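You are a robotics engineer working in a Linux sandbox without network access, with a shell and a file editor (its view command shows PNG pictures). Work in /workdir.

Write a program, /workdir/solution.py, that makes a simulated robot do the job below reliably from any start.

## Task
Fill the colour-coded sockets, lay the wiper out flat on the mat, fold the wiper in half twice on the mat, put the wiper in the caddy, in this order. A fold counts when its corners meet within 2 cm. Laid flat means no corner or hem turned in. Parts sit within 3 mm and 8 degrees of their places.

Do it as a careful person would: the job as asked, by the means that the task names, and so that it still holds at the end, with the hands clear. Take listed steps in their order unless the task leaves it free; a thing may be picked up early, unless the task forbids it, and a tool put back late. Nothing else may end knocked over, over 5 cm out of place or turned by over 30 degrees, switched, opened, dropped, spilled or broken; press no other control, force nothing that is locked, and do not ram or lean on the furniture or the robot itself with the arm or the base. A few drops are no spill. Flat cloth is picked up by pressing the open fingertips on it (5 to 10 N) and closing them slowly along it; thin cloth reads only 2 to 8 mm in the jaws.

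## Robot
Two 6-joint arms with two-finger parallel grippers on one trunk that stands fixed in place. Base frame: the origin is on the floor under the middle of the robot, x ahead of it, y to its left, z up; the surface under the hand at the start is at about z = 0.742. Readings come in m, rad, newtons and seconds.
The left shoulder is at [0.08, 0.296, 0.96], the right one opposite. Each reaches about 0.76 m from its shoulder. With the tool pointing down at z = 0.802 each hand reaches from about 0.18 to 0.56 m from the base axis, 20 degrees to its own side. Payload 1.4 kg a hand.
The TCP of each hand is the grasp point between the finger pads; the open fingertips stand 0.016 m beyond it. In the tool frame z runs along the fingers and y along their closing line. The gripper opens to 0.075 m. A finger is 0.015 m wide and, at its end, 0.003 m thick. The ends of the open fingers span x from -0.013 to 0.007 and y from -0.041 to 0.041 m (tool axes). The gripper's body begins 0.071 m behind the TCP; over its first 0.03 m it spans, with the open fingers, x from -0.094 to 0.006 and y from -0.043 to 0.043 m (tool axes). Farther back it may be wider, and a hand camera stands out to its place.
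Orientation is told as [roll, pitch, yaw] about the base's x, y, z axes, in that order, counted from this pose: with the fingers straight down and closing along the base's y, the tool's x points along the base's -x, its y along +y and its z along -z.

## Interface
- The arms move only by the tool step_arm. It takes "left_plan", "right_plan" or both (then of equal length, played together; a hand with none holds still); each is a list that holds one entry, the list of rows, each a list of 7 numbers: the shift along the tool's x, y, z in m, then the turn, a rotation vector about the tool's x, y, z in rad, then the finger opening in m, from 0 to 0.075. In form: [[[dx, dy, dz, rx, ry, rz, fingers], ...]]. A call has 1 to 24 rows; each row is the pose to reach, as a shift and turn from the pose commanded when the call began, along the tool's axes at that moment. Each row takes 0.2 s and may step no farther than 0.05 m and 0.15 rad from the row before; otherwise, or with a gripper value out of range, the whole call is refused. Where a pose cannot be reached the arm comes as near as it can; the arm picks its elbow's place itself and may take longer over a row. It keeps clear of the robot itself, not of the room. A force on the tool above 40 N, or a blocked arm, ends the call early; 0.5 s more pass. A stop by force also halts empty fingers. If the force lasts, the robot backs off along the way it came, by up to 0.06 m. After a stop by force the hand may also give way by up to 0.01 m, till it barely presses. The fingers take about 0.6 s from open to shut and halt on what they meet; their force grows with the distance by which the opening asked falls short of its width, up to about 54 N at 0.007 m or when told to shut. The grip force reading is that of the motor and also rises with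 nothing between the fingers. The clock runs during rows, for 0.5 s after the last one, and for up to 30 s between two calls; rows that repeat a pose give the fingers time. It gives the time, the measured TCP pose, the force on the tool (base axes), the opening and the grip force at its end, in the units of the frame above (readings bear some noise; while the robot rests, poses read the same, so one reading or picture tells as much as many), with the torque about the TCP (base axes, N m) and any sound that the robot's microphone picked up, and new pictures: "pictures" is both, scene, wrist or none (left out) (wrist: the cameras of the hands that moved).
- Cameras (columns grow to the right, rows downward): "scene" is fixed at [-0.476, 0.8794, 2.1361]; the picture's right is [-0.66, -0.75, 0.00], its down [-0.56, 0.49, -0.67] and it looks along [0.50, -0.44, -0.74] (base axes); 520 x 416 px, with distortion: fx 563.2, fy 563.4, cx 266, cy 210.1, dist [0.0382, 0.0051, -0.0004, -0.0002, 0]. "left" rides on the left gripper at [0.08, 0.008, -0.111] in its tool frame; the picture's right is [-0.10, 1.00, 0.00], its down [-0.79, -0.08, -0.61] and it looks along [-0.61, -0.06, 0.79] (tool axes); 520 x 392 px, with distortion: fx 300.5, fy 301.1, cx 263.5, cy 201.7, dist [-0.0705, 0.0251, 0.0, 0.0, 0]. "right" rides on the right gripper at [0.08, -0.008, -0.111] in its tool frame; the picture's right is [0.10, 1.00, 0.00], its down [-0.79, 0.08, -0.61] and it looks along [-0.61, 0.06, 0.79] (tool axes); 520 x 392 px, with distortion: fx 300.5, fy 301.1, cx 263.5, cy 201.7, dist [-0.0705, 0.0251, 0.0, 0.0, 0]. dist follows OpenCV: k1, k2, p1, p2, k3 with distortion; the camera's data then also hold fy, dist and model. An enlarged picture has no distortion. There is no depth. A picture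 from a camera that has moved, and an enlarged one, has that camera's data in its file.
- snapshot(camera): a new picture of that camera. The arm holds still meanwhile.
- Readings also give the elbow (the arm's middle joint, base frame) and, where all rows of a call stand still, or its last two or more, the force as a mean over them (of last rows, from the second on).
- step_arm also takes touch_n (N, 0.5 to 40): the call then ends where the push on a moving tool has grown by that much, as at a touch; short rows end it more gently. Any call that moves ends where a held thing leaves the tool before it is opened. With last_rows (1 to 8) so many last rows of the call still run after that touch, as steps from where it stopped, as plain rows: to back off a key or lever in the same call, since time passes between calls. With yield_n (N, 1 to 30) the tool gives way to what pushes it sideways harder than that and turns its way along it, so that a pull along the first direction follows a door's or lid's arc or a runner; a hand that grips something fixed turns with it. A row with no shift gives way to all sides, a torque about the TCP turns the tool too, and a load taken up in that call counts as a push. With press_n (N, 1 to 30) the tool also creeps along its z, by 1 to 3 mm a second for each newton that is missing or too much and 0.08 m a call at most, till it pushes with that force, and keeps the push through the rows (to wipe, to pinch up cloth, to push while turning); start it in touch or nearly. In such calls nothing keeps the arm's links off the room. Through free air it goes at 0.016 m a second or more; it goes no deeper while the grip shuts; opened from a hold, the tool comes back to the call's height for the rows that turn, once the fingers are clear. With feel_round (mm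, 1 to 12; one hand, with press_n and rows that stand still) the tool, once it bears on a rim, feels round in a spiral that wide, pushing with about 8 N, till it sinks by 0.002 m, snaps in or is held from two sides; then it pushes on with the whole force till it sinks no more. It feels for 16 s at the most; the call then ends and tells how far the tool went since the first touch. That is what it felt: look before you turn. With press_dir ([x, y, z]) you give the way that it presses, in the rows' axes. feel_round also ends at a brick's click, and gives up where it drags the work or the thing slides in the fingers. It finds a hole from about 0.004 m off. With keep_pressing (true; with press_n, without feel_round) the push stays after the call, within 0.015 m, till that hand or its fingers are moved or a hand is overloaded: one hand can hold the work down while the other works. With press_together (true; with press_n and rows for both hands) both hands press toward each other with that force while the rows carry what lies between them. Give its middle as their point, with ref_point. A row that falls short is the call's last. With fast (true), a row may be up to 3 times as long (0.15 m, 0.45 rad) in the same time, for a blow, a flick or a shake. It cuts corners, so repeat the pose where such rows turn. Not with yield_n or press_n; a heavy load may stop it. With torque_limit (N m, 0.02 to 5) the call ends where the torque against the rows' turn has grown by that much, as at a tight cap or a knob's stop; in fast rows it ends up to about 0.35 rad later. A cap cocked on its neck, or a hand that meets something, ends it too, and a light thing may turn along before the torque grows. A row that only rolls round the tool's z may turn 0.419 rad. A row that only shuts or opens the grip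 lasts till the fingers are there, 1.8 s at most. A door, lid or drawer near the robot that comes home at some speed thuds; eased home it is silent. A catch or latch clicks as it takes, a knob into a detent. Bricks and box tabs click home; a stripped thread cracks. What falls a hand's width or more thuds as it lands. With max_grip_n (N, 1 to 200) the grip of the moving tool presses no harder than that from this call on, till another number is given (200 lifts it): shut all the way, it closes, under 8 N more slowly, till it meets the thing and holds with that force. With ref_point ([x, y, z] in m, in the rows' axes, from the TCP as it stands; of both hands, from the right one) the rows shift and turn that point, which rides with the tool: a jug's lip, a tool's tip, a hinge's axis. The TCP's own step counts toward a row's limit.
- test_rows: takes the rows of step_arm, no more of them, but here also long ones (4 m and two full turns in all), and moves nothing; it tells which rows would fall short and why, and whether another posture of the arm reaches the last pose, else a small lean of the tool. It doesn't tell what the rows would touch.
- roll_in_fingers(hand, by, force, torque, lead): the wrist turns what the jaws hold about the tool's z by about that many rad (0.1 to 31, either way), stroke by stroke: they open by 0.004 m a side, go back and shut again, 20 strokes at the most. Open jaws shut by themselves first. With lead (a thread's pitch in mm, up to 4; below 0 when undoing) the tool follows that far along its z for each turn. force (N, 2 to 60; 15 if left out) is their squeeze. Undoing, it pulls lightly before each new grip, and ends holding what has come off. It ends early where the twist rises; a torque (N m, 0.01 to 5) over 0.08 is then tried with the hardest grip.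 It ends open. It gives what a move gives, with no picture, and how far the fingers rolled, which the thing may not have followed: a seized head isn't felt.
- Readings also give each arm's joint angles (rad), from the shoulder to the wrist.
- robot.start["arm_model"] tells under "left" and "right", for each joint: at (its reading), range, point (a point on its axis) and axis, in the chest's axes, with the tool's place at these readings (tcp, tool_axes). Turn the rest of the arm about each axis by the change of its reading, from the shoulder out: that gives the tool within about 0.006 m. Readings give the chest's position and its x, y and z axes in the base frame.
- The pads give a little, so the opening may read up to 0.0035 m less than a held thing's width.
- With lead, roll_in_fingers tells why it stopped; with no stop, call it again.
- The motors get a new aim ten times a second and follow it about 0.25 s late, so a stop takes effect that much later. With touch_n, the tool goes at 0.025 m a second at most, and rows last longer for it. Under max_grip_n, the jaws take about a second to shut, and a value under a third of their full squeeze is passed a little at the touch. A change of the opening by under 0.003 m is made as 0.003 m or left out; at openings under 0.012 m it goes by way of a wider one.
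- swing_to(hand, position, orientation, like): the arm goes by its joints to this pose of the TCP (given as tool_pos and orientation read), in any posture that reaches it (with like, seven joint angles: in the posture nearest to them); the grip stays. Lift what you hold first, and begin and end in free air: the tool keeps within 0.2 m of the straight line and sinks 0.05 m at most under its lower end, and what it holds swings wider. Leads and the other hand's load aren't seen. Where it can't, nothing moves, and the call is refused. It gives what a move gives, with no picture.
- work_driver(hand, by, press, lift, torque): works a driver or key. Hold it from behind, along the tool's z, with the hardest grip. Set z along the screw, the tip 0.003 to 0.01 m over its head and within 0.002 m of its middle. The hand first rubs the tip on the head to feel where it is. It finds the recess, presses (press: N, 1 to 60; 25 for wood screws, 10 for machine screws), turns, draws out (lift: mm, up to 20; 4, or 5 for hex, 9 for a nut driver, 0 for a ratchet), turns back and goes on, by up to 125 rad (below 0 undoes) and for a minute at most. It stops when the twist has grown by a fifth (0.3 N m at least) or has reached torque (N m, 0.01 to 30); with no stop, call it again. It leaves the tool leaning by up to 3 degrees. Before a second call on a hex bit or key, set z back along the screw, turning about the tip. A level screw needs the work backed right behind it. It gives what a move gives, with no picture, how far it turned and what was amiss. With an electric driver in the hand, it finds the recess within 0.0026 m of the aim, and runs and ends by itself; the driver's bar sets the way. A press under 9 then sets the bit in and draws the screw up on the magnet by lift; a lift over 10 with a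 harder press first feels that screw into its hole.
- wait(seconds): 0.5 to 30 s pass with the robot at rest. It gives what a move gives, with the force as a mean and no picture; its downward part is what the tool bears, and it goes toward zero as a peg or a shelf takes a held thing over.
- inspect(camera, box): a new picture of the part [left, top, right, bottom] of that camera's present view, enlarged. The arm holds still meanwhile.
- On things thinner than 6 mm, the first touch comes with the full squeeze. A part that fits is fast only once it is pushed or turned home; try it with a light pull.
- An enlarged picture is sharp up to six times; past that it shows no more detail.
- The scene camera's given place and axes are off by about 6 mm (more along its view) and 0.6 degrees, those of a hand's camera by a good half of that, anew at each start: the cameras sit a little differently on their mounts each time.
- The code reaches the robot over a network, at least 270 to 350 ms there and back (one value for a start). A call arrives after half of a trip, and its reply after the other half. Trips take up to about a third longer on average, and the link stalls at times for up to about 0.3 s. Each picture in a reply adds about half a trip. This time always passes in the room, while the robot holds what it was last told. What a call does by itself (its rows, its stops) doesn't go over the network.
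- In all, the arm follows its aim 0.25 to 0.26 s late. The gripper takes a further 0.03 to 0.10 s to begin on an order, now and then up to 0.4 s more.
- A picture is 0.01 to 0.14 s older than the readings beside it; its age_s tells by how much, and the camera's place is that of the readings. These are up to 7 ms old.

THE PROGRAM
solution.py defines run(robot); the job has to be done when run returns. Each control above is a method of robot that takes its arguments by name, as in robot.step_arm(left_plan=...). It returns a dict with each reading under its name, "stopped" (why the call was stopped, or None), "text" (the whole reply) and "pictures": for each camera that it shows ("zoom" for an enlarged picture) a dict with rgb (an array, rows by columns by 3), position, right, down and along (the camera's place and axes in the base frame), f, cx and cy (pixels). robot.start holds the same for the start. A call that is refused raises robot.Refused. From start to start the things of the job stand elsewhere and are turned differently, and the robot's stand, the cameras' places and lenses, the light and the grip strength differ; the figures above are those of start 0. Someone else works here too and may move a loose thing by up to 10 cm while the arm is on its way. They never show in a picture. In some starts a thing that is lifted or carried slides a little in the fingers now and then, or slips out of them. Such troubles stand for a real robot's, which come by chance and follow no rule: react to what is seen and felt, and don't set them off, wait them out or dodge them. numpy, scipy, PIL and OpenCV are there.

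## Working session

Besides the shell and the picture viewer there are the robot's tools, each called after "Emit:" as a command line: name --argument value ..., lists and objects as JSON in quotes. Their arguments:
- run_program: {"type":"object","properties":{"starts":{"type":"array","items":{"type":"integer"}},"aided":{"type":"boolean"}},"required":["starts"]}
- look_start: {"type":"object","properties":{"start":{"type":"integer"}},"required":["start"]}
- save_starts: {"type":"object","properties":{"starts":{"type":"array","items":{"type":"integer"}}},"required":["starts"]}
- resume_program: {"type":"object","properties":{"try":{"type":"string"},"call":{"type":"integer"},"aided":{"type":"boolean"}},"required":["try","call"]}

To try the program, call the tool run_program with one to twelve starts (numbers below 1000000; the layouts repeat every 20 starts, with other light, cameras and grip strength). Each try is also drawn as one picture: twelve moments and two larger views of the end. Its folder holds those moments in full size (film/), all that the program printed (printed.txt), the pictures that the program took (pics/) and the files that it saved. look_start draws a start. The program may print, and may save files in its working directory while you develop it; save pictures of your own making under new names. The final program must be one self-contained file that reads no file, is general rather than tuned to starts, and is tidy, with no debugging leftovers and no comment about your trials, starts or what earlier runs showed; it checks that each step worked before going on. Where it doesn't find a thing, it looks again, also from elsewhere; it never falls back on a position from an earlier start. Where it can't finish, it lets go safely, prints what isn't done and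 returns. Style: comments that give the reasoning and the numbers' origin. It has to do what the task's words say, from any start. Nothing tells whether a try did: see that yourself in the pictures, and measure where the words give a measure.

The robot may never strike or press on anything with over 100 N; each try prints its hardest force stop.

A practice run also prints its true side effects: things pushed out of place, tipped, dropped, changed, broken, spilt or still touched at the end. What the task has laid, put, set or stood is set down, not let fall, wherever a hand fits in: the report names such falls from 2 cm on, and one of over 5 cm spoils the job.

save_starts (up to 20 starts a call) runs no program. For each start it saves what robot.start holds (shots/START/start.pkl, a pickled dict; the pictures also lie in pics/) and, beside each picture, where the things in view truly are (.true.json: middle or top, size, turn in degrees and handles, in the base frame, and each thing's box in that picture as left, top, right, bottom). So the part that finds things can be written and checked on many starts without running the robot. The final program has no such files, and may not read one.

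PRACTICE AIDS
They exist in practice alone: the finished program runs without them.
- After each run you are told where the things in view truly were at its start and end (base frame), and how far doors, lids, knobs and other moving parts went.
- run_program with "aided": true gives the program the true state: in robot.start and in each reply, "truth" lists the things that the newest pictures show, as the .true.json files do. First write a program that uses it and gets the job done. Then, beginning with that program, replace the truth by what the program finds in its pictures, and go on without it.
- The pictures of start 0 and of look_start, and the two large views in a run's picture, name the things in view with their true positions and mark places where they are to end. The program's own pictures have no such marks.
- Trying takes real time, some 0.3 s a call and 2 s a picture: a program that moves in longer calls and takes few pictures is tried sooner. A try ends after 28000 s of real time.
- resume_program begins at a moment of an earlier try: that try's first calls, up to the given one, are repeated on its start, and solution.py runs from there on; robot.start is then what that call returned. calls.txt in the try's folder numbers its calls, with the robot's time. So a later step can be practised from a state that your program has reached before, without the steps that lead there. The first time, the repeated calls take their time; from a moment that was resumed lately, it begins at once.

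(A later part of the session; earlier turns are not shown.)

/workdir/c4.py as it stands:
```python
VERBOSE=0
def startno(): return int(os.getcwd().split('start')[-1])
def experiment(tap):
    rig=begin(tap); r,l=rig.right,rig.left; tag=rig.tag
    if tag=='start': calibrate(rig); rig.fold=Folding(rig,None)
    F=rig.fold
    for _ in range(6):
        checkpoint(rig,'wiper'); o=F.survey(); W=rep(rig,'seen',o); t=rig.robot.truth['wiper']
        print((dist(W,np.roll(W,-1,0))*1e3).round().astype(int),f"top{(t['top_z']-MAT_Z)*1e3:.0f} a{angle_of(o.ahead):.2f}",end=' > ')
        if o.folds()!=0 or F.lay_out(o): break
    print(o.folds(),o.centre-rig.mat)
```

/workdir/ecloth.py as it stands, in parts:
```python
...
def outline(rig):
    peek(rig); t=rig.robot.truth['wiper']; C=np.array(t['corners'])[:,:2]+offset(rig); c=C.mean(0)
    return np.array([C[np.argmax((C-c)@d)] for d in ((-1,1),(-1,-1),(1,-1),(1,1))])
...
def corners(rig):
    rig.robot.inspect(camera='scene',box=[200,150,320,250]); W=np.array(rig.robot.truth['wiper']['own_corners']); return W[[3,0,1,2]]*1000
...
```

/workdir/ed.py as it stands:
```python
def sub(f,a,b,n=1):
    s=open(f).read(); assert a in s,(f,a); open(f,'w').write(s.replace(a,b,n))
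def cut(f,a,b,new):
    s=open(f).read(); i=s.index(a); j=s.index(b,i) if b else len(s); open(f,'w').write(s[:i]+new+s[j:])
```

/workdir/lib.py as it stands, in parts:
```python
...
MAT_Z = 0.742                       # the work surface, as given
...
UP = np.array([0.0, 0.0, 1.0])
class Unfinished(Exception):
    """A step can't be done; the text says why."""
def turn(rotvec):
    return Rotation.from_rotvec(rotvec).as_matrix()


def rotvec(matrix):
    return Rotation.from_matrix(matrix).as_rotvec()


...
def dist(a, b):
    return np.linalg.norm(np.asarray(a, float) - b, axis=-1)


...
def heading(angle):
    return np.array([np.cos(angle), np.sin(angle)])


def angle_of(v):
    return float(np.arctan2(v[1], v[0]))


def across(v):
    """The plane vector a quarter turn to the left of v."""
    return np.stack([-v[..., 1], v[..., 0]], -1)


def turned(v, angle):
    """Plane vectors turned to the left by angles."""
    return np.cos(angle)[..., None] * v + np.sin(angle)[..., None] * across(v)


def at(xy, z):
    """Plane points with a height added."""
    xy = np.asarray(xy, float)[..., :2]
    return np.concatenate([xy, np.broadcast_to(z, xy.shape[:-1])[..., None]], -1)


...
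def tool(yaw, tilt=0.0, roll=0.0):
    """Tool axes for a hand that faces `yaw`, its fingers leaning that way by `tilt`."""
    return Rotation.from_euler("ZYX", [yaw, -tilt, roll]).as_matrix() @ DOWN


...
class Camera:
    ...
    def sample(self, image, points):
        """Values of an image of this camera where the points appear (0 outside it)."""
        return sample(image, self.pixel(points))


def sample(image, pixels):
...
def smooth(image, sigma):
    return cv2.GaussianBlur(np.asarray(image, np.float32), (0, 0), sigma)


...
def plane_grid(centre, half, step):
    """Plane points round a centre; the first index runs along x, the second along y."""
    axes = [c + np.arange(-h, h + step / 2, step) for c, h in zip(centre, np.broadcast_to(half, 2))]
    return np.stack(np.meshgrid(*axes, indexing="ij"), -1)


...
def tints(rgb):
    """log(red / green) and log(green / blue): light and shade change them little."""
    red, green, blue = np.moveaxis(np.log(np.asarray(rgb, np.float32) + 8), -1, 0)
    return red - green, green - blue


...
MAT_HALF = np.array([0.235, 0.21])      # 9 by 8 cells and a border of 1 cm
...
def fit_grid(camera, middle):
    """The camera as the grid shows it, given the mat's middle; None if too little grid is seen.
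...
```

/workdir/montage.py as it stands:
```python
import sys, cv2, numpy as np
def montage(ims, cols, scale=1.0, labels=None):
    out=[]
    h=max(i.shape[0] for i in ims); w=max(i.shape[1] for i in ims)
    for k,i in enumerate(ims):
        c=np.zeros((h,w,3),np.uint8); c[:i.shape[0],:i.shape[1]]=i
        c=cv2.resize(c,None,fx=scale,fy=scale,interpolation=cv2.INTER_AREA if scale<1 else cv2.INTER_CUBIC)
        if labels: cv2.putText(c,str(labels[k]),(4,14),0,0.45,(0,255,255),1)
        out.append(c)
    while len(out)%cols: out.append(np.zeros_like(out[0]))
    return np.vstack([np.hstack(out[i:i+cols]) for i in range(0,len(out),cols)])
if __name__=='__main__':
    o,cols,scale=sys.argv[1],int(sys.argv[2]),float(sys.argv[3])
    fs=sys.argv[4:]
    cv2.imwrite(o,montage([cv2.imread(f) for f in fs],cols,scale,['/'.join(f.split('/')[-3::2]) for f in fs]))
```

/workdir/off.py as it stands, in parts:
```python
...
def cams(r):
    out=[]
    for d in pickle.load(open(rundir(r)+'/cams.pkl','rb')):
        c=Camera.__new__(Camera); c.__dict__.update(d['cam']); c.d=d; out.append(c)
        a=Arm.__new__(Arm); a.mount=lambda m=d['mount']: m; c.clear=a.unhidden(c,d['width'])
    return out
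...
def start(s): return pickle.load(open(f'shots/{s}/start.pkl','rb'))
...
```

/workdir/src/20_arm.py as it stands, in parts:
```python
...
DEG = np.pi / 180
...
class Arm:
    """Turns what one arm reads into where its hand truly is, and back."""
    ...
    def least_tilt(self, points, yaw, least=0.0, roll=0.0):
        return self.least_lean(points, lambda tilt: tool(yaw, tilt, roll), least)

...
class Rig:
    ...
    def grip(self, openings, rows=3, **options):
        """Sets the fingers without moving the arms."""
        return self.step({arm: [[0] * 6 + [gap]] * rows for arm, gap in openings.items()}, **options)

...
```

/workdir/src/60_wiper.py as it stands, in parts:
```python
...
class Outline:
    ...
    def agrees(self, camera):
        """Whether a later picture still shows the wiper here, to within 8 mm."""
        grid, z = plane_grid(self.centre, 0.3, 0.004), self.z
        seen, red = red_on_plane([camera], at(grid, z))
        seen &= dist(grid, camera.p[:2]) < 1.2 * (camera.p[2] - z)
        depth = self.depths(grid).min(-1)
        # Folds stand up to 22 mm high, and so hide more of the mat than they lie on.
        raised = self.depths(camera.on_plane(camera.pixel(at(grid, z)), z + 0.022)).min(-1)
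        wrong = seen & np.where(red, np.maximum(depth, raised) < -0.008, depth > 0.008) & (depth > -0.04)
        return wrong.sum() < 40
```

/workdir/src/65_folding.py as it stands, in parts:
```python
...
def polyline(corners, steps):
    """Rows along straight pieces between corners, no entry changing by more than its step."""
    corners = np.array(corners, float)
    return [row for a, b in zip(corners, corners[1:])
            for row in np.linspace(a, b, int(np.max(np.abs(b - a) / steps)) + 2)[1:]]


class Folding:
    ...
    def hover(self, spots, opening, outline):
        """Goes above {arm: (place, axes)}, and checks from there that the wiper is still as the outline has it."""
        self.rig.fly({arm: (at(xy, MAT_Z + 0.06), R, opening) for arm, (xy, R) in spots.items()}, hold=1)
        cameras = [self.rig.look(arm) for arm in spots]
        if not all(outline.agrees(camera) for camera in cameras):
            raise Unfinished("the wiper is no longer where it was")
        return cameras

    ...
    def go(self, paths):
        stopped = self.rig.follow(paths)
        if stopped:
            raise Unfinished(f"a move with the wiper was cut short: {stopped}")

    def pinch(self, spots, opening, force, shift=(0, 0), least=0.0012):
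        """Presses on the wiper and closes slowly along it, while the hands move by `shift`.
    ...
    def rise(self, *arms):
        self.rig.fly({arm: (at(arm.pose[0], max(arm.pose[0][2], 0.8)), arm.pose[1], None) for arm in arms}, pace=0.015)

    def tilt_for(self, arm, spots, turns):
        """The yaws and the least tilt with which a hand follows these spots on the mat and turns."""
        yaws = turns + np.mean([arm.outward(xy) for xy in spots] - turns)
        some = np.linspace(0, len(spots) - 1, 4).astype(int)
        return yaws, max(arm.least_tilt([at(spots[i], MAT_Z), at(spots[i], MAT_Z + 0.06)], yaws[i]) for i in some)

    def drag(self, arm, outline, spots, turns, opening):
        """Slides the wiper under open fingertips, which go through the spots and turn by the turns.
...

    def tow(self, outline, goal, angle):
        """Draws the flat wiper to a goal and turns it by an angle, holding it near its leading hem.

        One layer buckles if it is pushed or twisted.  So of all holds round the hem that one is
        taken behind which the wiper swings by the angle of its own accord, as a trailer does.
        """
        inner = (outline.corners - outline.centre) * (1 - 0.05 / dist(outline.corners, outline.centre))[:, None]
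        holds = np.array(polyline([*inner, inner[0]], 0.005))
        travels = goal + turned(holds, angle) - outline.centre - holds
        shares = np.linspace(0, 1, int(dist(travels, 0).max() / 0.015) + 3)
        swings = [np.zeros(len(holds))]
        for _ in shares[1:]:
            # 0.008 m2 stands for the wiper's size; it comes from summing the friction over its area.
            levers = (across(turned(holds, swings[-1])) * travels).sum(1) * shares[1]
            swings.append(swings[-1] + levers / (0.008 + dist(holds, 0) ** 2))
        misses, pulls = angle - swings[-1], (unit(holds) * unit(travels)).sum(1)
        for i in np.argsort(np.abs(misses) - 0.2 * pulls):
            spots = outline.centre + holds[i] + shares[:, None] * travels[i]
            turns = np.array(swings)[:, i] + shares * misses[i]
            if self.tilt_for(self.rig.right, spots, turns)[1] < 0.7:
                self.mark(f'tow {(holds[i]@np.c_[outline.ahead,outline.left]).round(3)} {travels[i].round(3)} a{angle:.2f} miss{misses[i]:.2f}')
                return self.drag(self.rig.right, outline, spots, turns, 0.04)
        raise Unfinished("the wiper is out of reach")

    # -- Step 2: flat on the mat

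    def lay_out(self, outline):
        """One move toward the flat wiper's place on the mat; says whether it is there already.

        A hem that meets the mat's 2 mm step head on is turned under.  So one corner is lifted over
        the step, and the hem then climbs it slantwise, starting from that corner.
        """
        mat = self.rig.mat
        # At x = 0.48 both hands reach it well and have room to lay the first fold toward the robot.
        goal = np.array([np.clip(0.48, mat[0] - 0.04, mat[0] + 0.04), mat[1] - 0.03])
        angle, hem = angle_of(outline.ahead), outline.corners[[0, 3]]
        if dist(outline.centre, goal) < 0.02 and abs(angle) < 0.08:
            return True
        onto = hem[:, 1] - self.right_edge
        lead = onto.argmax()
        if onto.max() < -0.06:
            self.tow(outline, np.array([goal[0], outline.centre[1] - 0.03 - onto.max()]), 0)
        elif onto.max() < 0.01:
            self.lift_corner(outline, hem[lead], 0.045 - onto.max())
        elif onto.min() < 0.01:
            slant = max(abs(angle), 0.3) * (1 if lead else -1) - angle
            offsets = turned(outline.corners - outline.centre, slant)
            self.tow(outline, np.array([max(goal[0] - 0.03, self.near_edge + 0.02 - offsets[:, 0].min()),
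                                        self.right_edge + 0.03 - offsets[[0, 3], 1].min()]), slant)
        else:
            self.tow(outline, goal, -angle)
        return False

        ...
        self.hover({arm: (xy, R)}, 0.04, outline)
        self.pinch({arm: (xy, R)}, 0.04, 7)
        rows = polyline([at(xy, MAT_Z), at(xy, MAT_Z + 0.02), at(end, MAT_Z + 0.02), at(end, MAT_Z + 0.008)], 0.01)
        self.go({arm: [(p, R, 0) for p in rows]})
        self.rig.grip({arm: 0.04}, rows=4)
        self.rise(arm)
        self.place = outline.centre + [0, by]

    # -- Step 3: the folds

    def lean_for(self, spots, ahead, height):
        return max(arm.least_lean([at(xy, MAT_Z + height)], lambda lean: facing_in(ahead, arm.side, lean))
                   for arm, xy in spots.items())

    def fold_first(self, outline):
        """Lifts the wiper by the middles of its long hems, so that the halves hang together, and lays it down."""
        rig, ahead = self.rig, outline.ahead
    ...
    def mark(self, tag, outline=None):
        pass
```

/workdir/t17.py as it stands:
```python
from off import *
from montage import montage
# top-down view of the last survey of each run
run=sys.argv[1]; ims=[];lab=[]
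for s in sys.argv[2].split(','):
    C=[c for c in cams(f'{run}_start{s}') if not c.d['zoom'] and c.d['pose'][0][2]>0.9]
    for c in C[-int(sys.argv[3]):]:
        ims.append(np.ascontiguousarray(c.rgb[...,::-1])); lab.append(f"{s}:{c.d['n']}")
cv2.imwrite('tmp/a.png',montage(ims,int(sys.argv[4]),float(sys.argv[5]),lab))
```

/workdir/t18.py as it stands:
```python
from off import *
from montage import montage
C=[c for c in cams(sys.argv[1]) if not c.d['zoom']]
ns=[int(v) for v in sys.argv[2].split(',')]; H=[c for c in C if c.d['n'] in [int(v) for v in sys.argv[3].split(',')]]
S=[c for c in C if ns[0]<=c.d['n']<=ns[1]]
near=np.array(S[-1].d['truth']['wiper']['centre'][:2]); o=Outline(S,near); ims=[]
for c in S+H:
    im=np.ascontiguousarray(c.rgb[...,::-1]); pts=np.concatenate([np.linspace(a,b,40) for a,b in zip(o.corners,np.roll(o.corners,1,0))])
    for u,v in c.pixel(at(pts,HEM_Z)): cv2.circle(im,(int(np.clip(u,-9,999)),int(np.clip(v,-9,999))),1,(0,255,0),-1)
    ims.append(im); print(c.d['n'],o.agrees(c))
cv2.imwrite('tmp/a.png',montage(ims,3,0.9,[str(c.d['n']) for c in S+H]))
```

View /workdir/tmp/a.png

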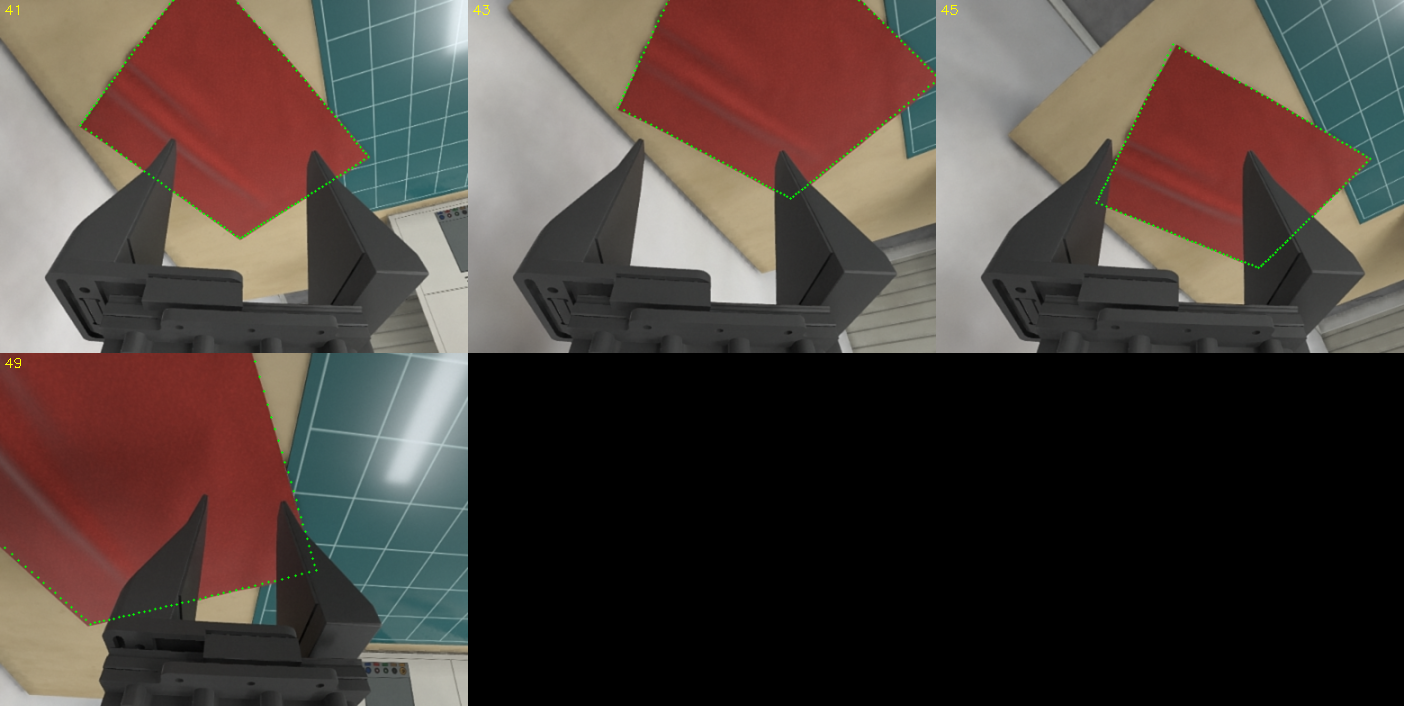

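```bash
cd /workdir; cat > e1.py <<'E'
from ed import *
f='src/65_folding.py'
cut(f,"    def tow(self, outline, goal, angle):","    # -- Step 2: flat on the mat",'''    def tow(self, outline, goal, angle):
        """Draws the flat wiper to a goal and turns it by an angle.

        One layer buckles if it is pushed or twisted.  So it is held far to the front, at a spot
        behind which it swings by the angle of its own accord, as a trailer does.
        """
        holds = plane_grid([0, 0], outline.size / 2 - 0.032, 0.01).reshape(-1, 2) @ [outline.ahead, outline.left]
        travels = goal + turned(holds, angle) - outline.centre - holds
        shares = np.linspace(0, 1, int(dist(travels, 0).max() / 0.015) + 3)
        spots, turns = outline.centre + holds + shares[:, None, None] * travels, np.zeros((len(shares), len(holds)))
        for i in range(1, len(shares)):
            # 0.008 m2 stands for the wiper's size; it comes from summing the friction over its area.
            levers = (across(turned(holds, turns[i - 1])) * travels).sum(1) * shares[1]
            turns[i] = turns[i - 1] + levers / (0.008 + dist(holds, 0) ** 2)
        # A pressing fingertip can catch on the mat's edge, so it keeps to one side of it.
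        inside = (MAT_HALF - np.abs(spots - self.rig.mat)).min(-1)
        usable = ((inside.min(0) > 0.027) | (inside.max(0) < -0.027)) & (spots[..., 0].min(0) > self.near_edge + 0.02)
        usable &= dist(spots, self.rig.right.foot).max(0) < 0.61
        cost = np.abs(angle - turns[-1]) - 8 * (holds * travels).sum(1)
        for i in np.nonzero(usable)[0][np.argsort(cost[usable])][:60:3]:
            if self.tilt_for(self.rig.right, spots[:, i], turns[:, i])[1] < 0.7:
                self.mark(f'tow {(holds[i]@np.c_[outline.ahead,outline.left]).round(3)} {travels[i].round(3)} a{angle:.2f} gives{turns[-1,i]:.2f}')
                return self.drag(self.rig.right, outline, spots[:, i], turns[:, i], 0.03)
        raise Unfinished("the wiper is out of reach")

''')
cut(f,"        angle, hem = angle_of(outline.ahead)","    # -- Step 3: the folds",'''        angle, onto = angle_of(outline.ahead), outline.corners[[0, 3], 1] - self.right_edge
        if dist(outline.centre, goal) < 0.025 and abs(angle) < 0.15:
            return True
        if onto.max() < -0.06:
            self.tow(outline, np.array([goal[0], outline.centre[1] - 0.03 - onto.max()]), 0)
        elif onto.max() < 0.01:
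            self.lift_corner(outline, 0.05 - onto[1])
        elif onto.min() < 0.01:
            # First until there is room for the fingers on the mat, then until the whole hem is on it.
            roomy = onto.max() > 0.075
            slant = (max(abs(angle), 0.3) + 0.1 * roomy) * np.sign(angle) - angle
            offsets = turned(outline.corners - outline.centre, slant)
            y = 0.04 - offsets[[0, 3], 1].min() if roomy else 0.095 - offsets[:, 1].max()
            x = max(goal[0] - 0.03, self.near_edge + 0.02 - offsets[:, 0].min())
            self.tow(outline, np.array([x, self.right_edge + y]), slant)
        else:
            self.tow(outline, goal, -angle)
        return False

    def lift_corner(self, outline, by):
        """Pinches the far left corner up and draws it to the left, and the rest of the wiper after it."""
        arm, yaw = self.rig.right, angle_of(outline.ahead)
        xy = outline.corners[3] - 0.018 * outline.ahead - 0.023 * outline.left
        end = xy + [0, by + 0.015]
        R = tool(yaw, arm.least_tilt([at(xy, MAT_Z), at(end, MAT_Z + 0.06)], yaw))
        self.hover({arm: (xy, R)}, 0.04, outline)
        self.pinch({arm: (xy, R)}, 0.04, 7)
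        # Drawn by a corner, the wiper swings by about 3 rad a metre (see tow).
        rows = polyline([(*xy, MAT_Z, 0), (*xy, MAT_Z + 0.02, 0), (*end, MAT_Z + 0.02, 3 * by), (*end, MAT_Z + 0.008, 3 * by)],
                        [0.01, 0.01, 0.01, 0.1])
        self.go({arm: [(row[:3], turn(row[3] * UP) @ R, 0) for row in rows]})
        self.rig.grip({arm: 0.04}, rows=4)
        self.rise(arm)
        self.place, self.ahead = outline.centre + [by / 3, by / 2], turned(outline.ahead, 3 * by)

''')
f='src/60_wiper.py'
sub(f,'''        wrong = seen & np.where(red,''','''        # Where it catches the light it is paler, yet still redder than the table or the mat.
        pale = camera.sample(tints(smooth(camera.rgb, 0.7))[0], at(grid, z)) > 0.25
        wrong = seen & np.where(red,''')
sub(f,"depth > 0.008) & (depth > -0.04)","~pale & (depth > 0.008)) & (depth > -0.04)")
E
python3 e1.py; sed -i 's/range(6):/range(8):/' c4.py; ./mk.sh cdev.py c4.py; python3 t18.py 092_start13 38,46 49; python3 - <<'E'
from off import *
r=Arm(start(18),'right')
for d in (.54,.56,.58,.6,.62,.64):
    p=r.foot+d*heading(.65); print(d,r.least_tilt([at(p,MAT_Z),at(p,MAT_Z+.06)],.65),r.least_tilt([at(p,MAT_Z),at(p,MAT_Z+.06)],.95))
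print(r.foot)
E
```

```text
41 True
43 True
45 True
49 True
0.54 0.3 0.3
0.56 0.375 0.375
0.58 0.44999999999999996 0.44999999999999996
0.6 0.525 0.525
0.62 0.6 0.6
0.64 0.7 0.7
[ 0.0597 -0.3002]
```

Emit:
run_program --starts '[4,5,6,11,12,13,17,18,19]' --aided true

```text
start 4: the program ran to its end; ended at 78 s after 52 calls; force stops 0; side effects: shift cloth is still touched; picture: runs/093_start4/film.png
truly, at the start (base frame, m): oil dropper middle [0.351, 0.219, 0.782], turned -93.0 degrees; tip brush middle [0.422, 0.38, 0.776], turned -21.0 degrees; green gauge middle [0.35, 0.3, 0.773], turned 33.0 degrees; red gauge middle [0.314, 0.163, 0.773], turned -167.0 degrees; wax stick middle [0.316, 0.418, 0.771], turned 86.0 degrees; wiper middle [0.536, -0.504, 0.741], its own corners [[0.338, -0.429, 0.742], [0.418, -0.684, 0.742], [0.74, -0.583, 0.741], [0.652, -0.319, 0.743]], 99% lying open; mat top [0.52, -0.12, 0.742], turned -90.0 degrees; caddy top [0.588, 0.225, 0.744], turned -90.0 degrees; caddy middle [0.56, 0.225, 0.752], turned -90.0 degrees
truly, at the end (base frame, m): oil dropper middle [0.351, 0.219, 0.782], turned -93.0 degrees; tip brush middle [0.422, 0.38, 0.776], turned -21.0 degrees; green gauge middle [0.35, 0.3, 0.773], turned 33.0 degrees; red gauge middle [0.314, 0.163, 0.773], turned -167.0 degrees; wax stick middle [0.316, 0.418, 0.771], turned 86.0 degrees; wiper middle [0.537, -0.498, 0.741], its own corners [[0.337, -0.423, 0.742], [0.424, -0.684, 0.742], [0.742, -0.574, 0.741], [0.652, -0.318, 0.754]], 100% lying open; mat top [0.52, -0.12, 0.742], turned -90.0 degrees; caddy top [0.588, 0.225, 0.744], turned -90.0 degrees; caddy middle [0.56, 0.225, 0.752], turned -90.0 degrees; leaflet middle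 [0.869, -0.04, 0.873], turned -90.0 degrees
[267 337 278 333] top8 a0.32 > Traceback (most recent call last):
  File "solution.py", line 1721, in lay_out
    self.lift_corner(outline, 0.05 - onto[1])
    ~~~~~~~~~~~~~~~~^^^^^^^^^^^^^^^^^^^^^^^^^
  File "solution.py", line 1741, in lift_corner
    self.pinch({arm: (xy, R)}, 0.04, 7)
    ~~~~~~~~~~^^^^^^^^^^^^^^^^^^^^^^^^^
  File "solution.py", line 1638, in pinch
    raise Unfinished("the fingers caught too little of the wiper")
<run_path>.Unfinished: the fingers caught too little of the wiper

start 5: the program ran to its end; ended at 134 s after 94 calls; force stops 0; side effects: none; picture: runs/093_start5/film.png
truly, at the start (base frame, m): oil dropper middle [0.352, 0.379, 0.782], turned -99.0 degrees; tip brush middle [0.363, 0.277, 0.776], turned -134.0 degrees; green gauge middle [0.36, 0.222, 0.773], turned -116.0 degrees; red gauge middle [0.427, 0.397, 0.773], turned 33.0 degrees; wax stick middle [0.338, 0.131, 0.771], turned -56.0 degrees; wiper middle [0.518, -0.472, 0.742], its own corners [[0.388, -0.305, 0.745], [0.323, -0.563, 0.742], [0.651, -0.646, 0.741], [0.714, -0.375, 0.741]], 99% lying open; mat top [0.52, -0.12, 0.742], turned -90.0 degrees; caddy top [0.588, 0.225, 0.744], turned -90.0 degrees; caddy middle [0.56, 0.225, 0.752], turned -90.0 degrees
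truly, at the end (base frame, m): green gauge middle [0.36, 0.222, 0.773], turned -116.0 degrees; red gauge middle [0.427, 0.397, 0.773], turned 33.0 degrees; wax stick middle [0.338, 0.131, 0.771], turned -56.0 degrees; wiper middle [0.48, -0.152, 0.743], its own corners [[0.319, -0.01, 0.744], [0.31, -0.285, 0.744], [0.642, -0.298, 0.743], [0.655, -0.02, 0.743]], 100% lying open; mat top [0.52, -0.12, 0.742], turned -90.0 degrees; caddy top [0.588, 0.225, 0.744], turned -90.0 degrees; caddy middle [0.56, 0.225, 0.752], turned -90.0 degrees
[266 338 278 333] top8 a-0.23 > [277 332 277 336] top2 a-0.29 > [276 334 277 335] top3 a-0.42 > [275 332 278 336] top4 a-0.04 > 0 [-0.0413 -0.0333]

start 6: the program ran to its end; ended at 92 s after 63 calls; force stops 0; side effects: none; picture: runs/093_start6/film.png
truly, at the start (base frame, m): oil dropper middle [0.244, 0.164, 0.782], turned 41.0 degrees; tip brush middle [0.238, 0.301, 0.776], turned 38.0 degrees; green gauge middle [0.215, 0.439, 0.773], turned 8.0 degrees; red gauge middle [0.207, 0.246, 0.773], turned 94.0 degrees; wax stick middle [0.314, 0.366, 0.771], turned -113.0 degrees; wiper middle [0.442, -0.488, 0.741], its own corners [[0.296, -0.335, 0.742], [0.258, -0.599, 0.742], [0.592, -0.647, 0.741], [0.627, -0.371, 0.741]], 99% lying open; mat top [0.42, -0.12, 0.742], turned -90.0 degrees; caddy top [0.488, 0.225, 0.744], turned -90.0 degrees; caddy middle [0.46, 0.225, 0.752], turned -90.0 degrees
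truly, at the end (base frame, m): oil dropper middle [0.244, 0.164, 0.782], turned 41.0 degrees; tip brush middle [0.238, 0.301, 0.776], turned 38.0 degrees; green gauge middle [0.215, 0.439, 0.773], turned 8.0 degrees; red gauge middle [0.207, 0.246, 0.773], turned 94.0 degrees; wax stick middle [0.314, 0.366, 0.771], turned -113.0 degrees; wiper middle [0.49, -0.424, 0.743], its own corners [[0.3, -0.328, 0.743], [0.361, -0.598, 0.742], [0.687, -0.514, 0.741], [0.618, -0.293, 0.743]], 91% lying open; mat top [0.42, -0.12, 0.742], turned -90.0 degrees; caddy top [0.488, 0.225, 0.744], turned -90.0 degrees; caddy middle [0.46, 0.225, 0.752], turned -90.0 degrees
truly, parts that move: spares box lid flap turns from 90 (shut) to 0 (open) degrees: 0 at the start, 0 to 0 on the way, 0 at the end
[267 337 278 333] top7 a-0.13 > [277 337 232 320] top26 a0.23 > None [ 0.0749 -0.3167]

start 11: the program ran to its end; ended at 151 s after 99 calls; force stops 0; side effects: none; picture: runs/093_start11/film.png
truly, at the start (base frame, m): oil dropper middle [0.296, 0.458, 0.782], turned 135.0 degrees; tip brush middle [0.296, 0.29, 0.776], turned 40.0 degrees; green gauge middle [0.285, 0.353, 0.773], turned -71.0 degrees; red gauge middle [0.377, 0.485, 0.773], turned -61.0 degrees; wax stick middle [0.456, 0.438, 0.771], turned -56.0 degrees; wiper middle [0.389, -0.453, 0.741], its own corners [[0.229, -0.315, 0.742], [0.217, -0.582, 0.74], [0.554, -0.597, 0.741], [0.561, -0.319, 0.741]], 99% lying open; mat top [0.47, -0.07, 0.742], turned -90.0 degrees; caddy top [0.538, 0.275, 0.744], turned -90.0 degrees; caddy middle [0.51, 0.275, 0.752], turned -90.0 degrees
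truly, at the end (base frame, m): oil dropper middle [0.296, 0.458, 0.782], turned 135.0 degrees; tip brush middle [0.296, 0.29, 0.776], turned 40.0 degrees; green gauge middle [0.285, 0.353, 0.773], turned -71.0 degrees; red gauge middle [0.377, 0.485, 0.773], turned -61.0 degrees; wax stick middle [0.456, 0.438, 0.771], turned -56.0 degrees; wiper middle [0.474, -0.102, 0.743], its own corners [[0.322, 0.049, 0.744], [0.296, -0.226, 0.744], [0.628, -0.256, 0.743], [0.655, 0.016, 0.743]], 100% lying open; mat top [0.47, -0.07, 0.742], turned -90.0 degrees; caddy top [0.538, 0.275, 0.744], turned -90.0 degrees; caddy middle [0.51, 0.275, 0.752], turned -90.0 degrees; leaflet middle [0.819, 0.01, 0.873], turned -90.0 degrees
[267 337 278 332] top7 a-0.03 > [276 338 272 331] top9 a0.31 > [275 336 275 334] top6 a0.39 > [276 333 273 335] top8 a-0.09 > 0 [ 0.0042 -0.0336]

start 12: the program ran to its end; ended at 122 s after 83 calls; force stops 0; side effects: none; picture: runs/093_start12/film.png
truly, at the start (base frame, m): oil dropper middle [0.37, 0.428, 0.782], turned -7.0 degrees; tip brush middle [0.31, 0.383, 0.776], turned -170.0 degrees; green gauge middle [0.318, 0.448, 0.773], turned -103.0 degrees; red gauge middle [0.246, 0.38, 0.773], turned 104.0 degrees; wax stick middle [0.295, 0.314, 0.771], turned -47.0 degrees; wiper middle [0.513, -0.455, 0.741], its own corners [[0.334, -0.343, 0.742], [0.362, -0.609, 0.742], [0.698, -0.572, 0.741], [0.663, -0.296, 0.741]], 99% lying open; mat top [0.47, -0.07, 0.742], turned -90.0 degrees; caddy top [0.538, 0.275, 0.744], turned -90.0 degrees; caddy middle [0.51, 0.275, 0.752], turned -90.0 degrees
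truly, at the end (base frame, m): oil dropper middle [0.37, 0.428, 0.782], turned -7.0 degrees; tip brush middle [0.31, 0.383, 0.776], turned -170.0 degrees; green gauge middle [0.318, 0.448, 0.773], turned -103.0 degrees; red gauge middle [0.246, 0.38, 0.773], turned 104.0 degrees; wax stick middle [0.295, 0.314, 0.771], turned -47.0 degrees; wiper middle [0.486, -0.315, 0.744], its own corners [[0.286, -0.26, 0.744], [0.421, -0.499, 0.742], [0.656, -0.407, 0.741], [0.599, -0.14, 0.743]], 88% lying open; mat top [0.47, -0.07, 0.742], turned -90.0 degrees; caddy top [0.538, 0.275, 0.744], turned -90.0 degrees; caddy middle [0.51, 0.275, 0.752], turned -90.0 degrees; leaflet middle [0.819, 0.01, 0.873], turned -90.0 degrees
[267 338 278 332] top8 a0.12 > [276 337 274 330] top8 a0.36 > [274 252 273 335] top35 a0.36 > None [ 0.0159 -0.2464]

start 13: the program ran to its end; ended at 149 s after 110 calls; force stops 0; side effects: none; picture: runs/093_start13/film.png
truly, at the start (base frame, m): oil dropper middle [0.348, 0.388, 0.782], turned -39.0 degrees; tip brush middle [0.267, 0.164, 0.776], turned 2.0 degrees; green gauge middle [0.259, 0.267, 0.773], turned -45.0 degrees; red gauge middle [0.194, 0.119, 0.773], turned 40.0 degrees; wax stick middle [0.236, 0.429, 0.771], turned -58.0 degrees; wiper middle [0.437, -0.477, 0.742], its own corners [[0.231, -0.427, 0.742], [0.342, -0.67, 0.742], [0.649, -0.529, 0.741], [0.529, -0.279, 0.743]], 99% lying open; mat top [0.42, -0.12, 0.742], turned -90.0 degrees; caddy top [0.488, 0.225, 0.744], turned -90.0 degrees; caddy middle [0.46, 0.225, 0.752], turned -90.0 degrees
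truly, at the end (base frame, m): oil dropper middle [0.348, 0.388, 0.782], turned -39.0 degrees; tip brush middle [0.267, 0.164, 0.776], turned 2.0 degrees; green gauge middle [0.259, 0.267, 0.773], turned -45.0 degrees; red gauge middle [0.194, 0.119, 0.773], turned 40.0 degrees; wax stick middle [0.236, 0.429, 0.771], turned -58.0 degrees; wiper middle [0.461, -0.153, 0.743], its own corners [[0.294, -0.019, 0.744], [0.297, -0.295, 0.744], [0.63, -0.29, 0.743], [0.628, -0.012, 0.743]], 100% lying open; mat top [0.42, -0.12, 0.742], turned -90.0 degrees; caddy top [0.488, 0.225, 0.744], turned -90.0 degrees; caddy middle [0.46, 0.225, 0.752], turned -90.0 degrees
[267 338 277 333] top8 a0.44 > [276 333 277 336] top2 a0.44 > [275 336 279 335] top2 a0.64 > [275 334 278 335] top2 a0.75 > [276 333 278 334] top3 a0.02 > 0 [ 0.041  -0.0336]

start 17: the program ran to its end; ended at 135 s after 94 calls; force stops 0; side effects: none; picture: runs/093_start17/film.png
truly, at the start (base frame, m): oil dropper middle [0.29, 0.194, 0.782], turned 59.0 degrees; tip brush middle [0.414, 0.497, 0.776], turned -77.0 degrees; green gauge middle [0.292, 0.372, 0.773], turned -6.0 degrees; red gauge middle [0.49, 0.452, 0.773], turned -22.0 degrees; wax stick middle [0.253, 0.414, 0.771], turned 46.0 degrees; wiper middle [0.43, -0.436, 0.741], its own corners [[0.224, -0.386, 0.742], [0.335, -0.629, 0.742], [0.643, -0.488, 0.741], [0.522, -0.238, 0.743]], 99% lying open; mat top [0.47, -0.07, 0.742], turned -90.0 degrees; caddy top [0.538, 0.275, 0.744], turned -90.0 degrees; caddy middle [0.51, 0.275, 0.752], turned -90.0 degrees
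truly, at the end (base frame, m): oil dropper middle [0.29, 0.194, 0.782], turned 59.0 degrees; tip brush middle [0.414, 0.497, 0.776], turned -77.0 degrees; green gauge middle [0.292, 0.372, 0.773], turned -6.0 degrees; red gauge middle [0.49, 0.452, 0.773], turned -22.0 degrees; wax stick middle [0.253, 0.414, 0.771], turned 46.0 degrees; wiper middle [0.472, -0.106, 0.743], its own corners [[0.312, 0.037, 0.744], [0.302, -0.239, 0.744], [0.634, -0.251, 0.743], [0.647, 0.027, 0.743]], 100% lying open; mat top [0.47, -0.07, 0.742], turned -90.0 degrees; caddy top [0.538, 0.275, 0.744], turned -90.0 degrees; caddy middle [0.51, 0.275, 0.752], turned -90.0 degrees
[267 339 278 333] top8 a0.44 > [275 335 279 335] top2 a0.42 > [275 334 278 335] top2 a0.56 > [276 332 278 335] top3 a-0.04 > 0 [ 0.0019 -0.0366]

start 18: the program ran to its end; ended at 139 s after 94 calls; force stops 0; side effects: none; picture: runs/093_start18/film.png
truly, at the start (base frame, m): oil dropper middle [0.517, 0.487, 0.782], turned 81.0 degrees; tip brush middle [0.409, 0.236, 0.776], turned 48.0 degrees; green gauge middle [0.445, 0.529, 0.773], turned 105.0 degrees; red gauge middle [0.455, 0.569, 0.773], turned 98.0 degrees; wax stick middle [0.373, 0.411, 0.771], turned -160.0 degrees; wiper middle [0.511, -0.372, 0.741], its own corners [[0.396, -0.195, 0.744], [0.309, -0.448, 0.739], [0.629, -0.556, 0.741], [0.714, -0.291, 0.741]], 99% lying open; mat top [0.57, -0.02, 0.742], turned -90.0 degrees; caddy top [0.638, 0.325, 0.744], turned -90.0 degrees
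truly, at the end (base frame, m): oil dropper middle [0.517, 0.487, 0.782], turned 81.0 degrees; tip brush middle [0.409, 0.236, 0.776], turned 48.0 degrees; green gauge middle [0.445, 0.529, 0.773], turned 105.0 degrees; red gauge middle [0.455, 0.569, 0.773], turned 98.0 degrees; wax stick middle [0.373, 0.411, 0.771], turned -160.0 degrees; wiper middle [0.525, -0.052, 0.743], its own corners [[0.37, 0.097, 0.744], [0.35, -0.178, 0.744], [0.681, -0.204, 0.743], [0.705, 0.073, 0.743]], 100% lying open; mat top [0.57, -0.02, 0.742], turned -90.0 degrees; caddy top [0.638, 0.325, 0.744], turned -90.0 degrees; caddy middle [0.61, 0.325, 0.752], turned -90.0 degrees
[268 338 278 332] top8 a-0.31 > [275 331 278 336] top2 a-0.33 > [277 333 277 335] top3 a-0.48 > [276 332 278 336] top4 a-0.06 > None [-0.0232 -0.0289]

start 19: the program ran to its end; ended at 101 s after 63 calls; force stops 0; side effects: none; picture: runs/093_start19/film.png
truly, at the start (base frame, m): oil dropper middle [0.256, 0.283, 0.782], turned -114.0 degrees; tip brush middle [0.244, 0.187, 0.776], turned -59.0 degrees; green gauge middle [0.305, 0.443, 0.773], turned 87.0 degrees; red gauge middle [0.252, 0.375, 0.773], turned 92.0 degrees; wax stick middle [0.228, 0.452, 0.771], turned 92.0 degrees; wiper middle [0.401, -0.454, 0.741], its own corners [[0.279, -0.281, 0.742], [0.203, -0.537, 0.742], [0.527, -0.633, 0.741], [0.601, -0.365, 0.741]], 99% lying open; mat top [0.42, -0.07, 0.742], turned -90.0 degrees; caddy top [0.488, 0.275, 0.744], turned -90.0 degrees; caddy middle [0.46, 0.275, 0.752], turned -90.0 degrees
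truly, at the end (base frame, m): oil dropper middle [0.256, 0.283, 0.782], turned -114.0 degrees; tip brush middle [0.244, 0.187, 0.776], turned -59.0 degrees; green gauge middle [0.305, 0.443, 0.773], turned 87.0 degrees; red gauge middle [0.252, 0.375, 0.773], turned 92.0 degrees; wax stick middle [0.228, 0.452, 0.771], turned 92.0 degrees; wiper middle [0.461, -0.371, 0.744], its own corners [[0.27, -0.279, 0.743], [0.336, -0.547, 0.742], [0.66, -0.456, 0.741], [0.582, -0.22, 0.743]], 92% lying open; mat top [0.42, -0.07, 0.742], turned -90.0 degrees; caddy middle [0.46, 0.275, 0.752], turned -90.0 degrees
[267 338 278 333] top8 a-0.27 > [276 337 249 318] top28 a0.25 > None [ 0.0442 -0.3117]
```

```bash
cd /workdir; for s in 12 13 18; do grep -v CP runs/093_start$s/trace.txt | sed 's/\[\[.*\]\]//' | cut -c1-150; done; python3 t17.py 093 6,12,19,18 2 4 .75
```

```text
48 seen t66  top8 w75.0,75.0 | size[340 270] flaw5 [4 2 3 4] err[2 5 6 5] uns0 folds0
65 seen t96  top8 w75.0,75.0 | size[337 273] flaw6 [6 3 1 4] err[4 3 1 6] uns0 folds0
66 tow [ 0.013 -0.035] [-0.078  0.105] a0.10 gives0.06 t96  top8 w75.0,75.0
83 seen t121  top35 w75.0,75.0 | size[316 254] flaw21 [12 10  6 14] err[10 23 22 11] uns0 foldsNone
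46 seen t60  top8 w75.0,75.0 | size[335 268] flaw4 [3 3 3 3] err[3 4 4 1] uns0 folds0
47 tow [0.014 0.048] [-0.006  0.044] a0.00 gives-0.00 t60  top8 w75.0,75.0
62 seen t81  top2 w75.0,74.8 | size[332 275] flaw4 [6 2 3 3] err[2 3 4 1] uns0 folds0
63 tow [0.096 0.105] [-0.015  0.121] a0.10 gives0.20 t81  top2 w75.0,74.8
78 seen t103  top2 w75.0,75.0 | size[334 274] flaw5 [5 2 1 3] err[3 3 4 1] uns0 folds0
79 tow [0.065 0.105] [-0.025  0.05 ] a0.10 gives0.10 t103  top2 w75.0,75.0
94 seen t124  top2 w75.0,74.5 | size[333 275] flaw4 [5 2 2 3] err[3 3 3 2] uns0 folds0
95 tow [0.006 0.105] [0.101 0.152] a-0.75 gives-0.76 t124  top2 w75.0,74.5
110 seen t148  top3 w75.0,75.0 | size[333 276] flaw5 [5 3 2 5] err[2 1 2 2] uns0 folds0
46 seen t66  top8 w75.0,75.0 | size[336 268] flaw4 [5 3 3 4] err[3 3 3 2] uns0 folds0
47 tow [0.014 0.038] [0.046 0.061] a0.00 gives0.01 t66  top8 w75.0,75.0
62 seen t88  top2 w75.0,75.0 | size[333 275] flaw5 [6 3 1 4] err[2 2 4 2] uns0 folds0
63 tow [-0.044  0.105] [0.023 0.07 ] a-0.10 gives-0.13 t88  top2 w75.0,75.0
78 seen t112  top3 w75.0,74.4 | size[332 276] flaw4 [4 1 1 4] err[1 0 4 1] uns0 folds0
79 tow [-0.014  0.104] [-0.078  0.205] a0.48 gives0.49 t112  top3 w75.0,74.4
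94 seen t138  top4 w75.0,75.0 | size[375 277] flaw37 [3 4 2 6] err[ 2  2 42 43] uns0 foldsNone
```

View /workdir/tmp/a.png

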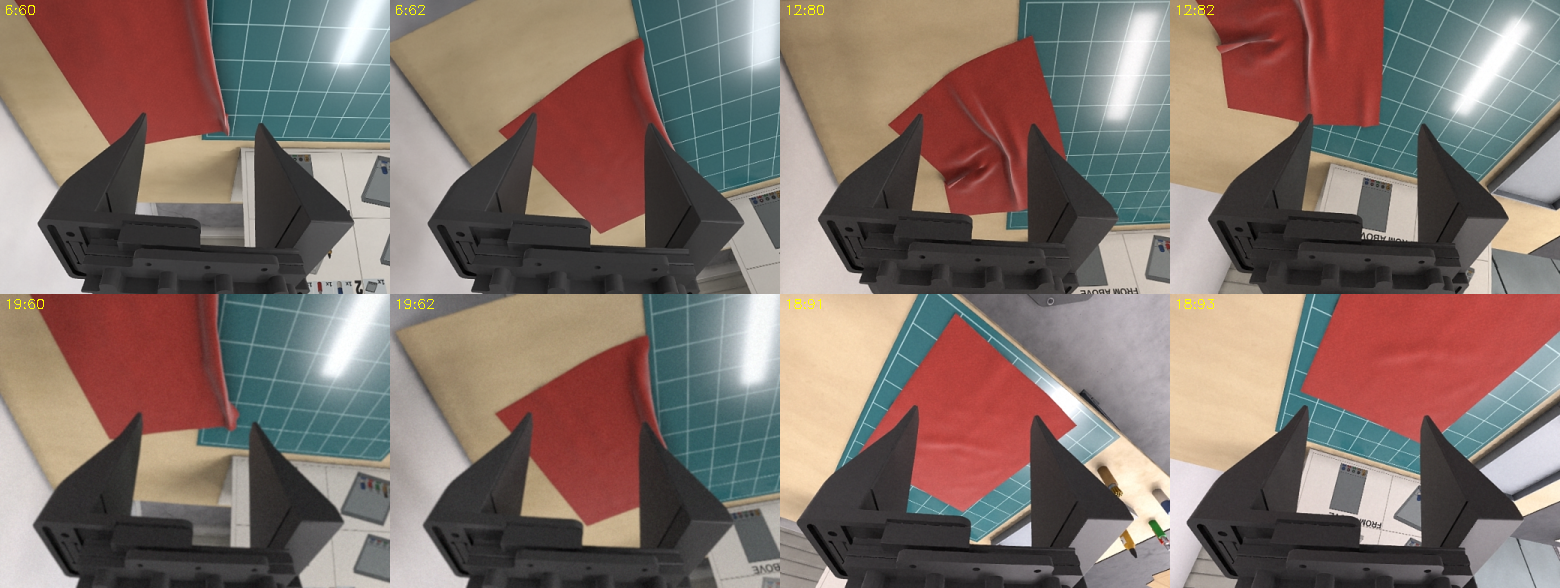

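```bash
cd /workdir; python3 - <<'E'
from off import *
print([c.d['n'] for c in cams('093_start18')][-6:])
E
python3 t18.py 093_start18 85,94 0
```

```text
[75, 77, 81, 89, 91, 93]
89 False
91 True
93 True
```

View /workdir/tmp/a.png

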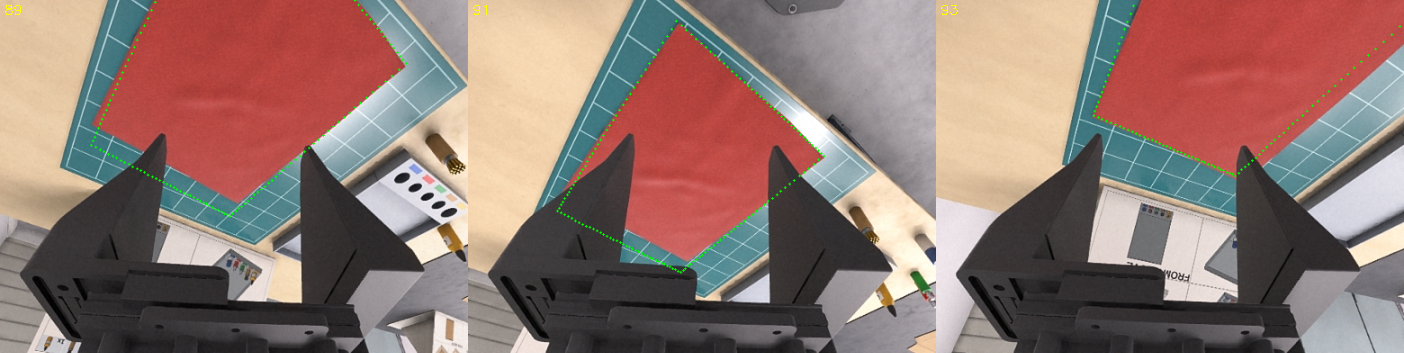

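```bash
cd /workdir; cat > t21.py <<'E'
from off import *
R=[]
for r in sys.argv[1:]:
  for d in sorted(glob.glob(f'runs/{r}_*')):
    L=pickle.load(open(d+'/log.pkl','rb'))
    for c in cams(d):
        if c.d['zoom'] or c.d['mat'] is None: continue
        f=fit_grid(c,c.d['mat'])
        if f is not None: R.append((d[5:],c.d['n'],c.reading[0][2],np.linalg.norm(rotvec(f.R@c.R.T))/DEG,dist(f.p,c.p)*1e3,c.d['n']>44))
q=np.array([r[2] for r in R]); e=np.array([r[3] for r in R]); w=np.array([r[5] for r in R])
for a,b in ((0,.6),(.6,.7),(.7,.8),(.8,1),(1,1.3),(1.3,3)):
    m=(q>=a)&(q<b)&w
    if m.any(): print(a,b,m.sum(),np.percentile(e[m],[50,90,100]).round(2))
print([(r[0],r[1],round(float(r[2]),2),round(float(r[3]),1),round(float(r[4]))) for r in R if r[3]>.7 and r[5]])
E
python3 t21.py 092 093
```

```text
0 0.6 2 [1.72 2.92 3.22]
0.7 0.8 4 [0.19 0.36 0.41]
0.8 1 22 [0.17 0.31 0.35]
1 1.3 49 [0.2  0.32 0.52]
1.3 3 86 [0.2  0.34 0.56]
[('093_start18', 93, 0.55, 3.2, 12)]
```

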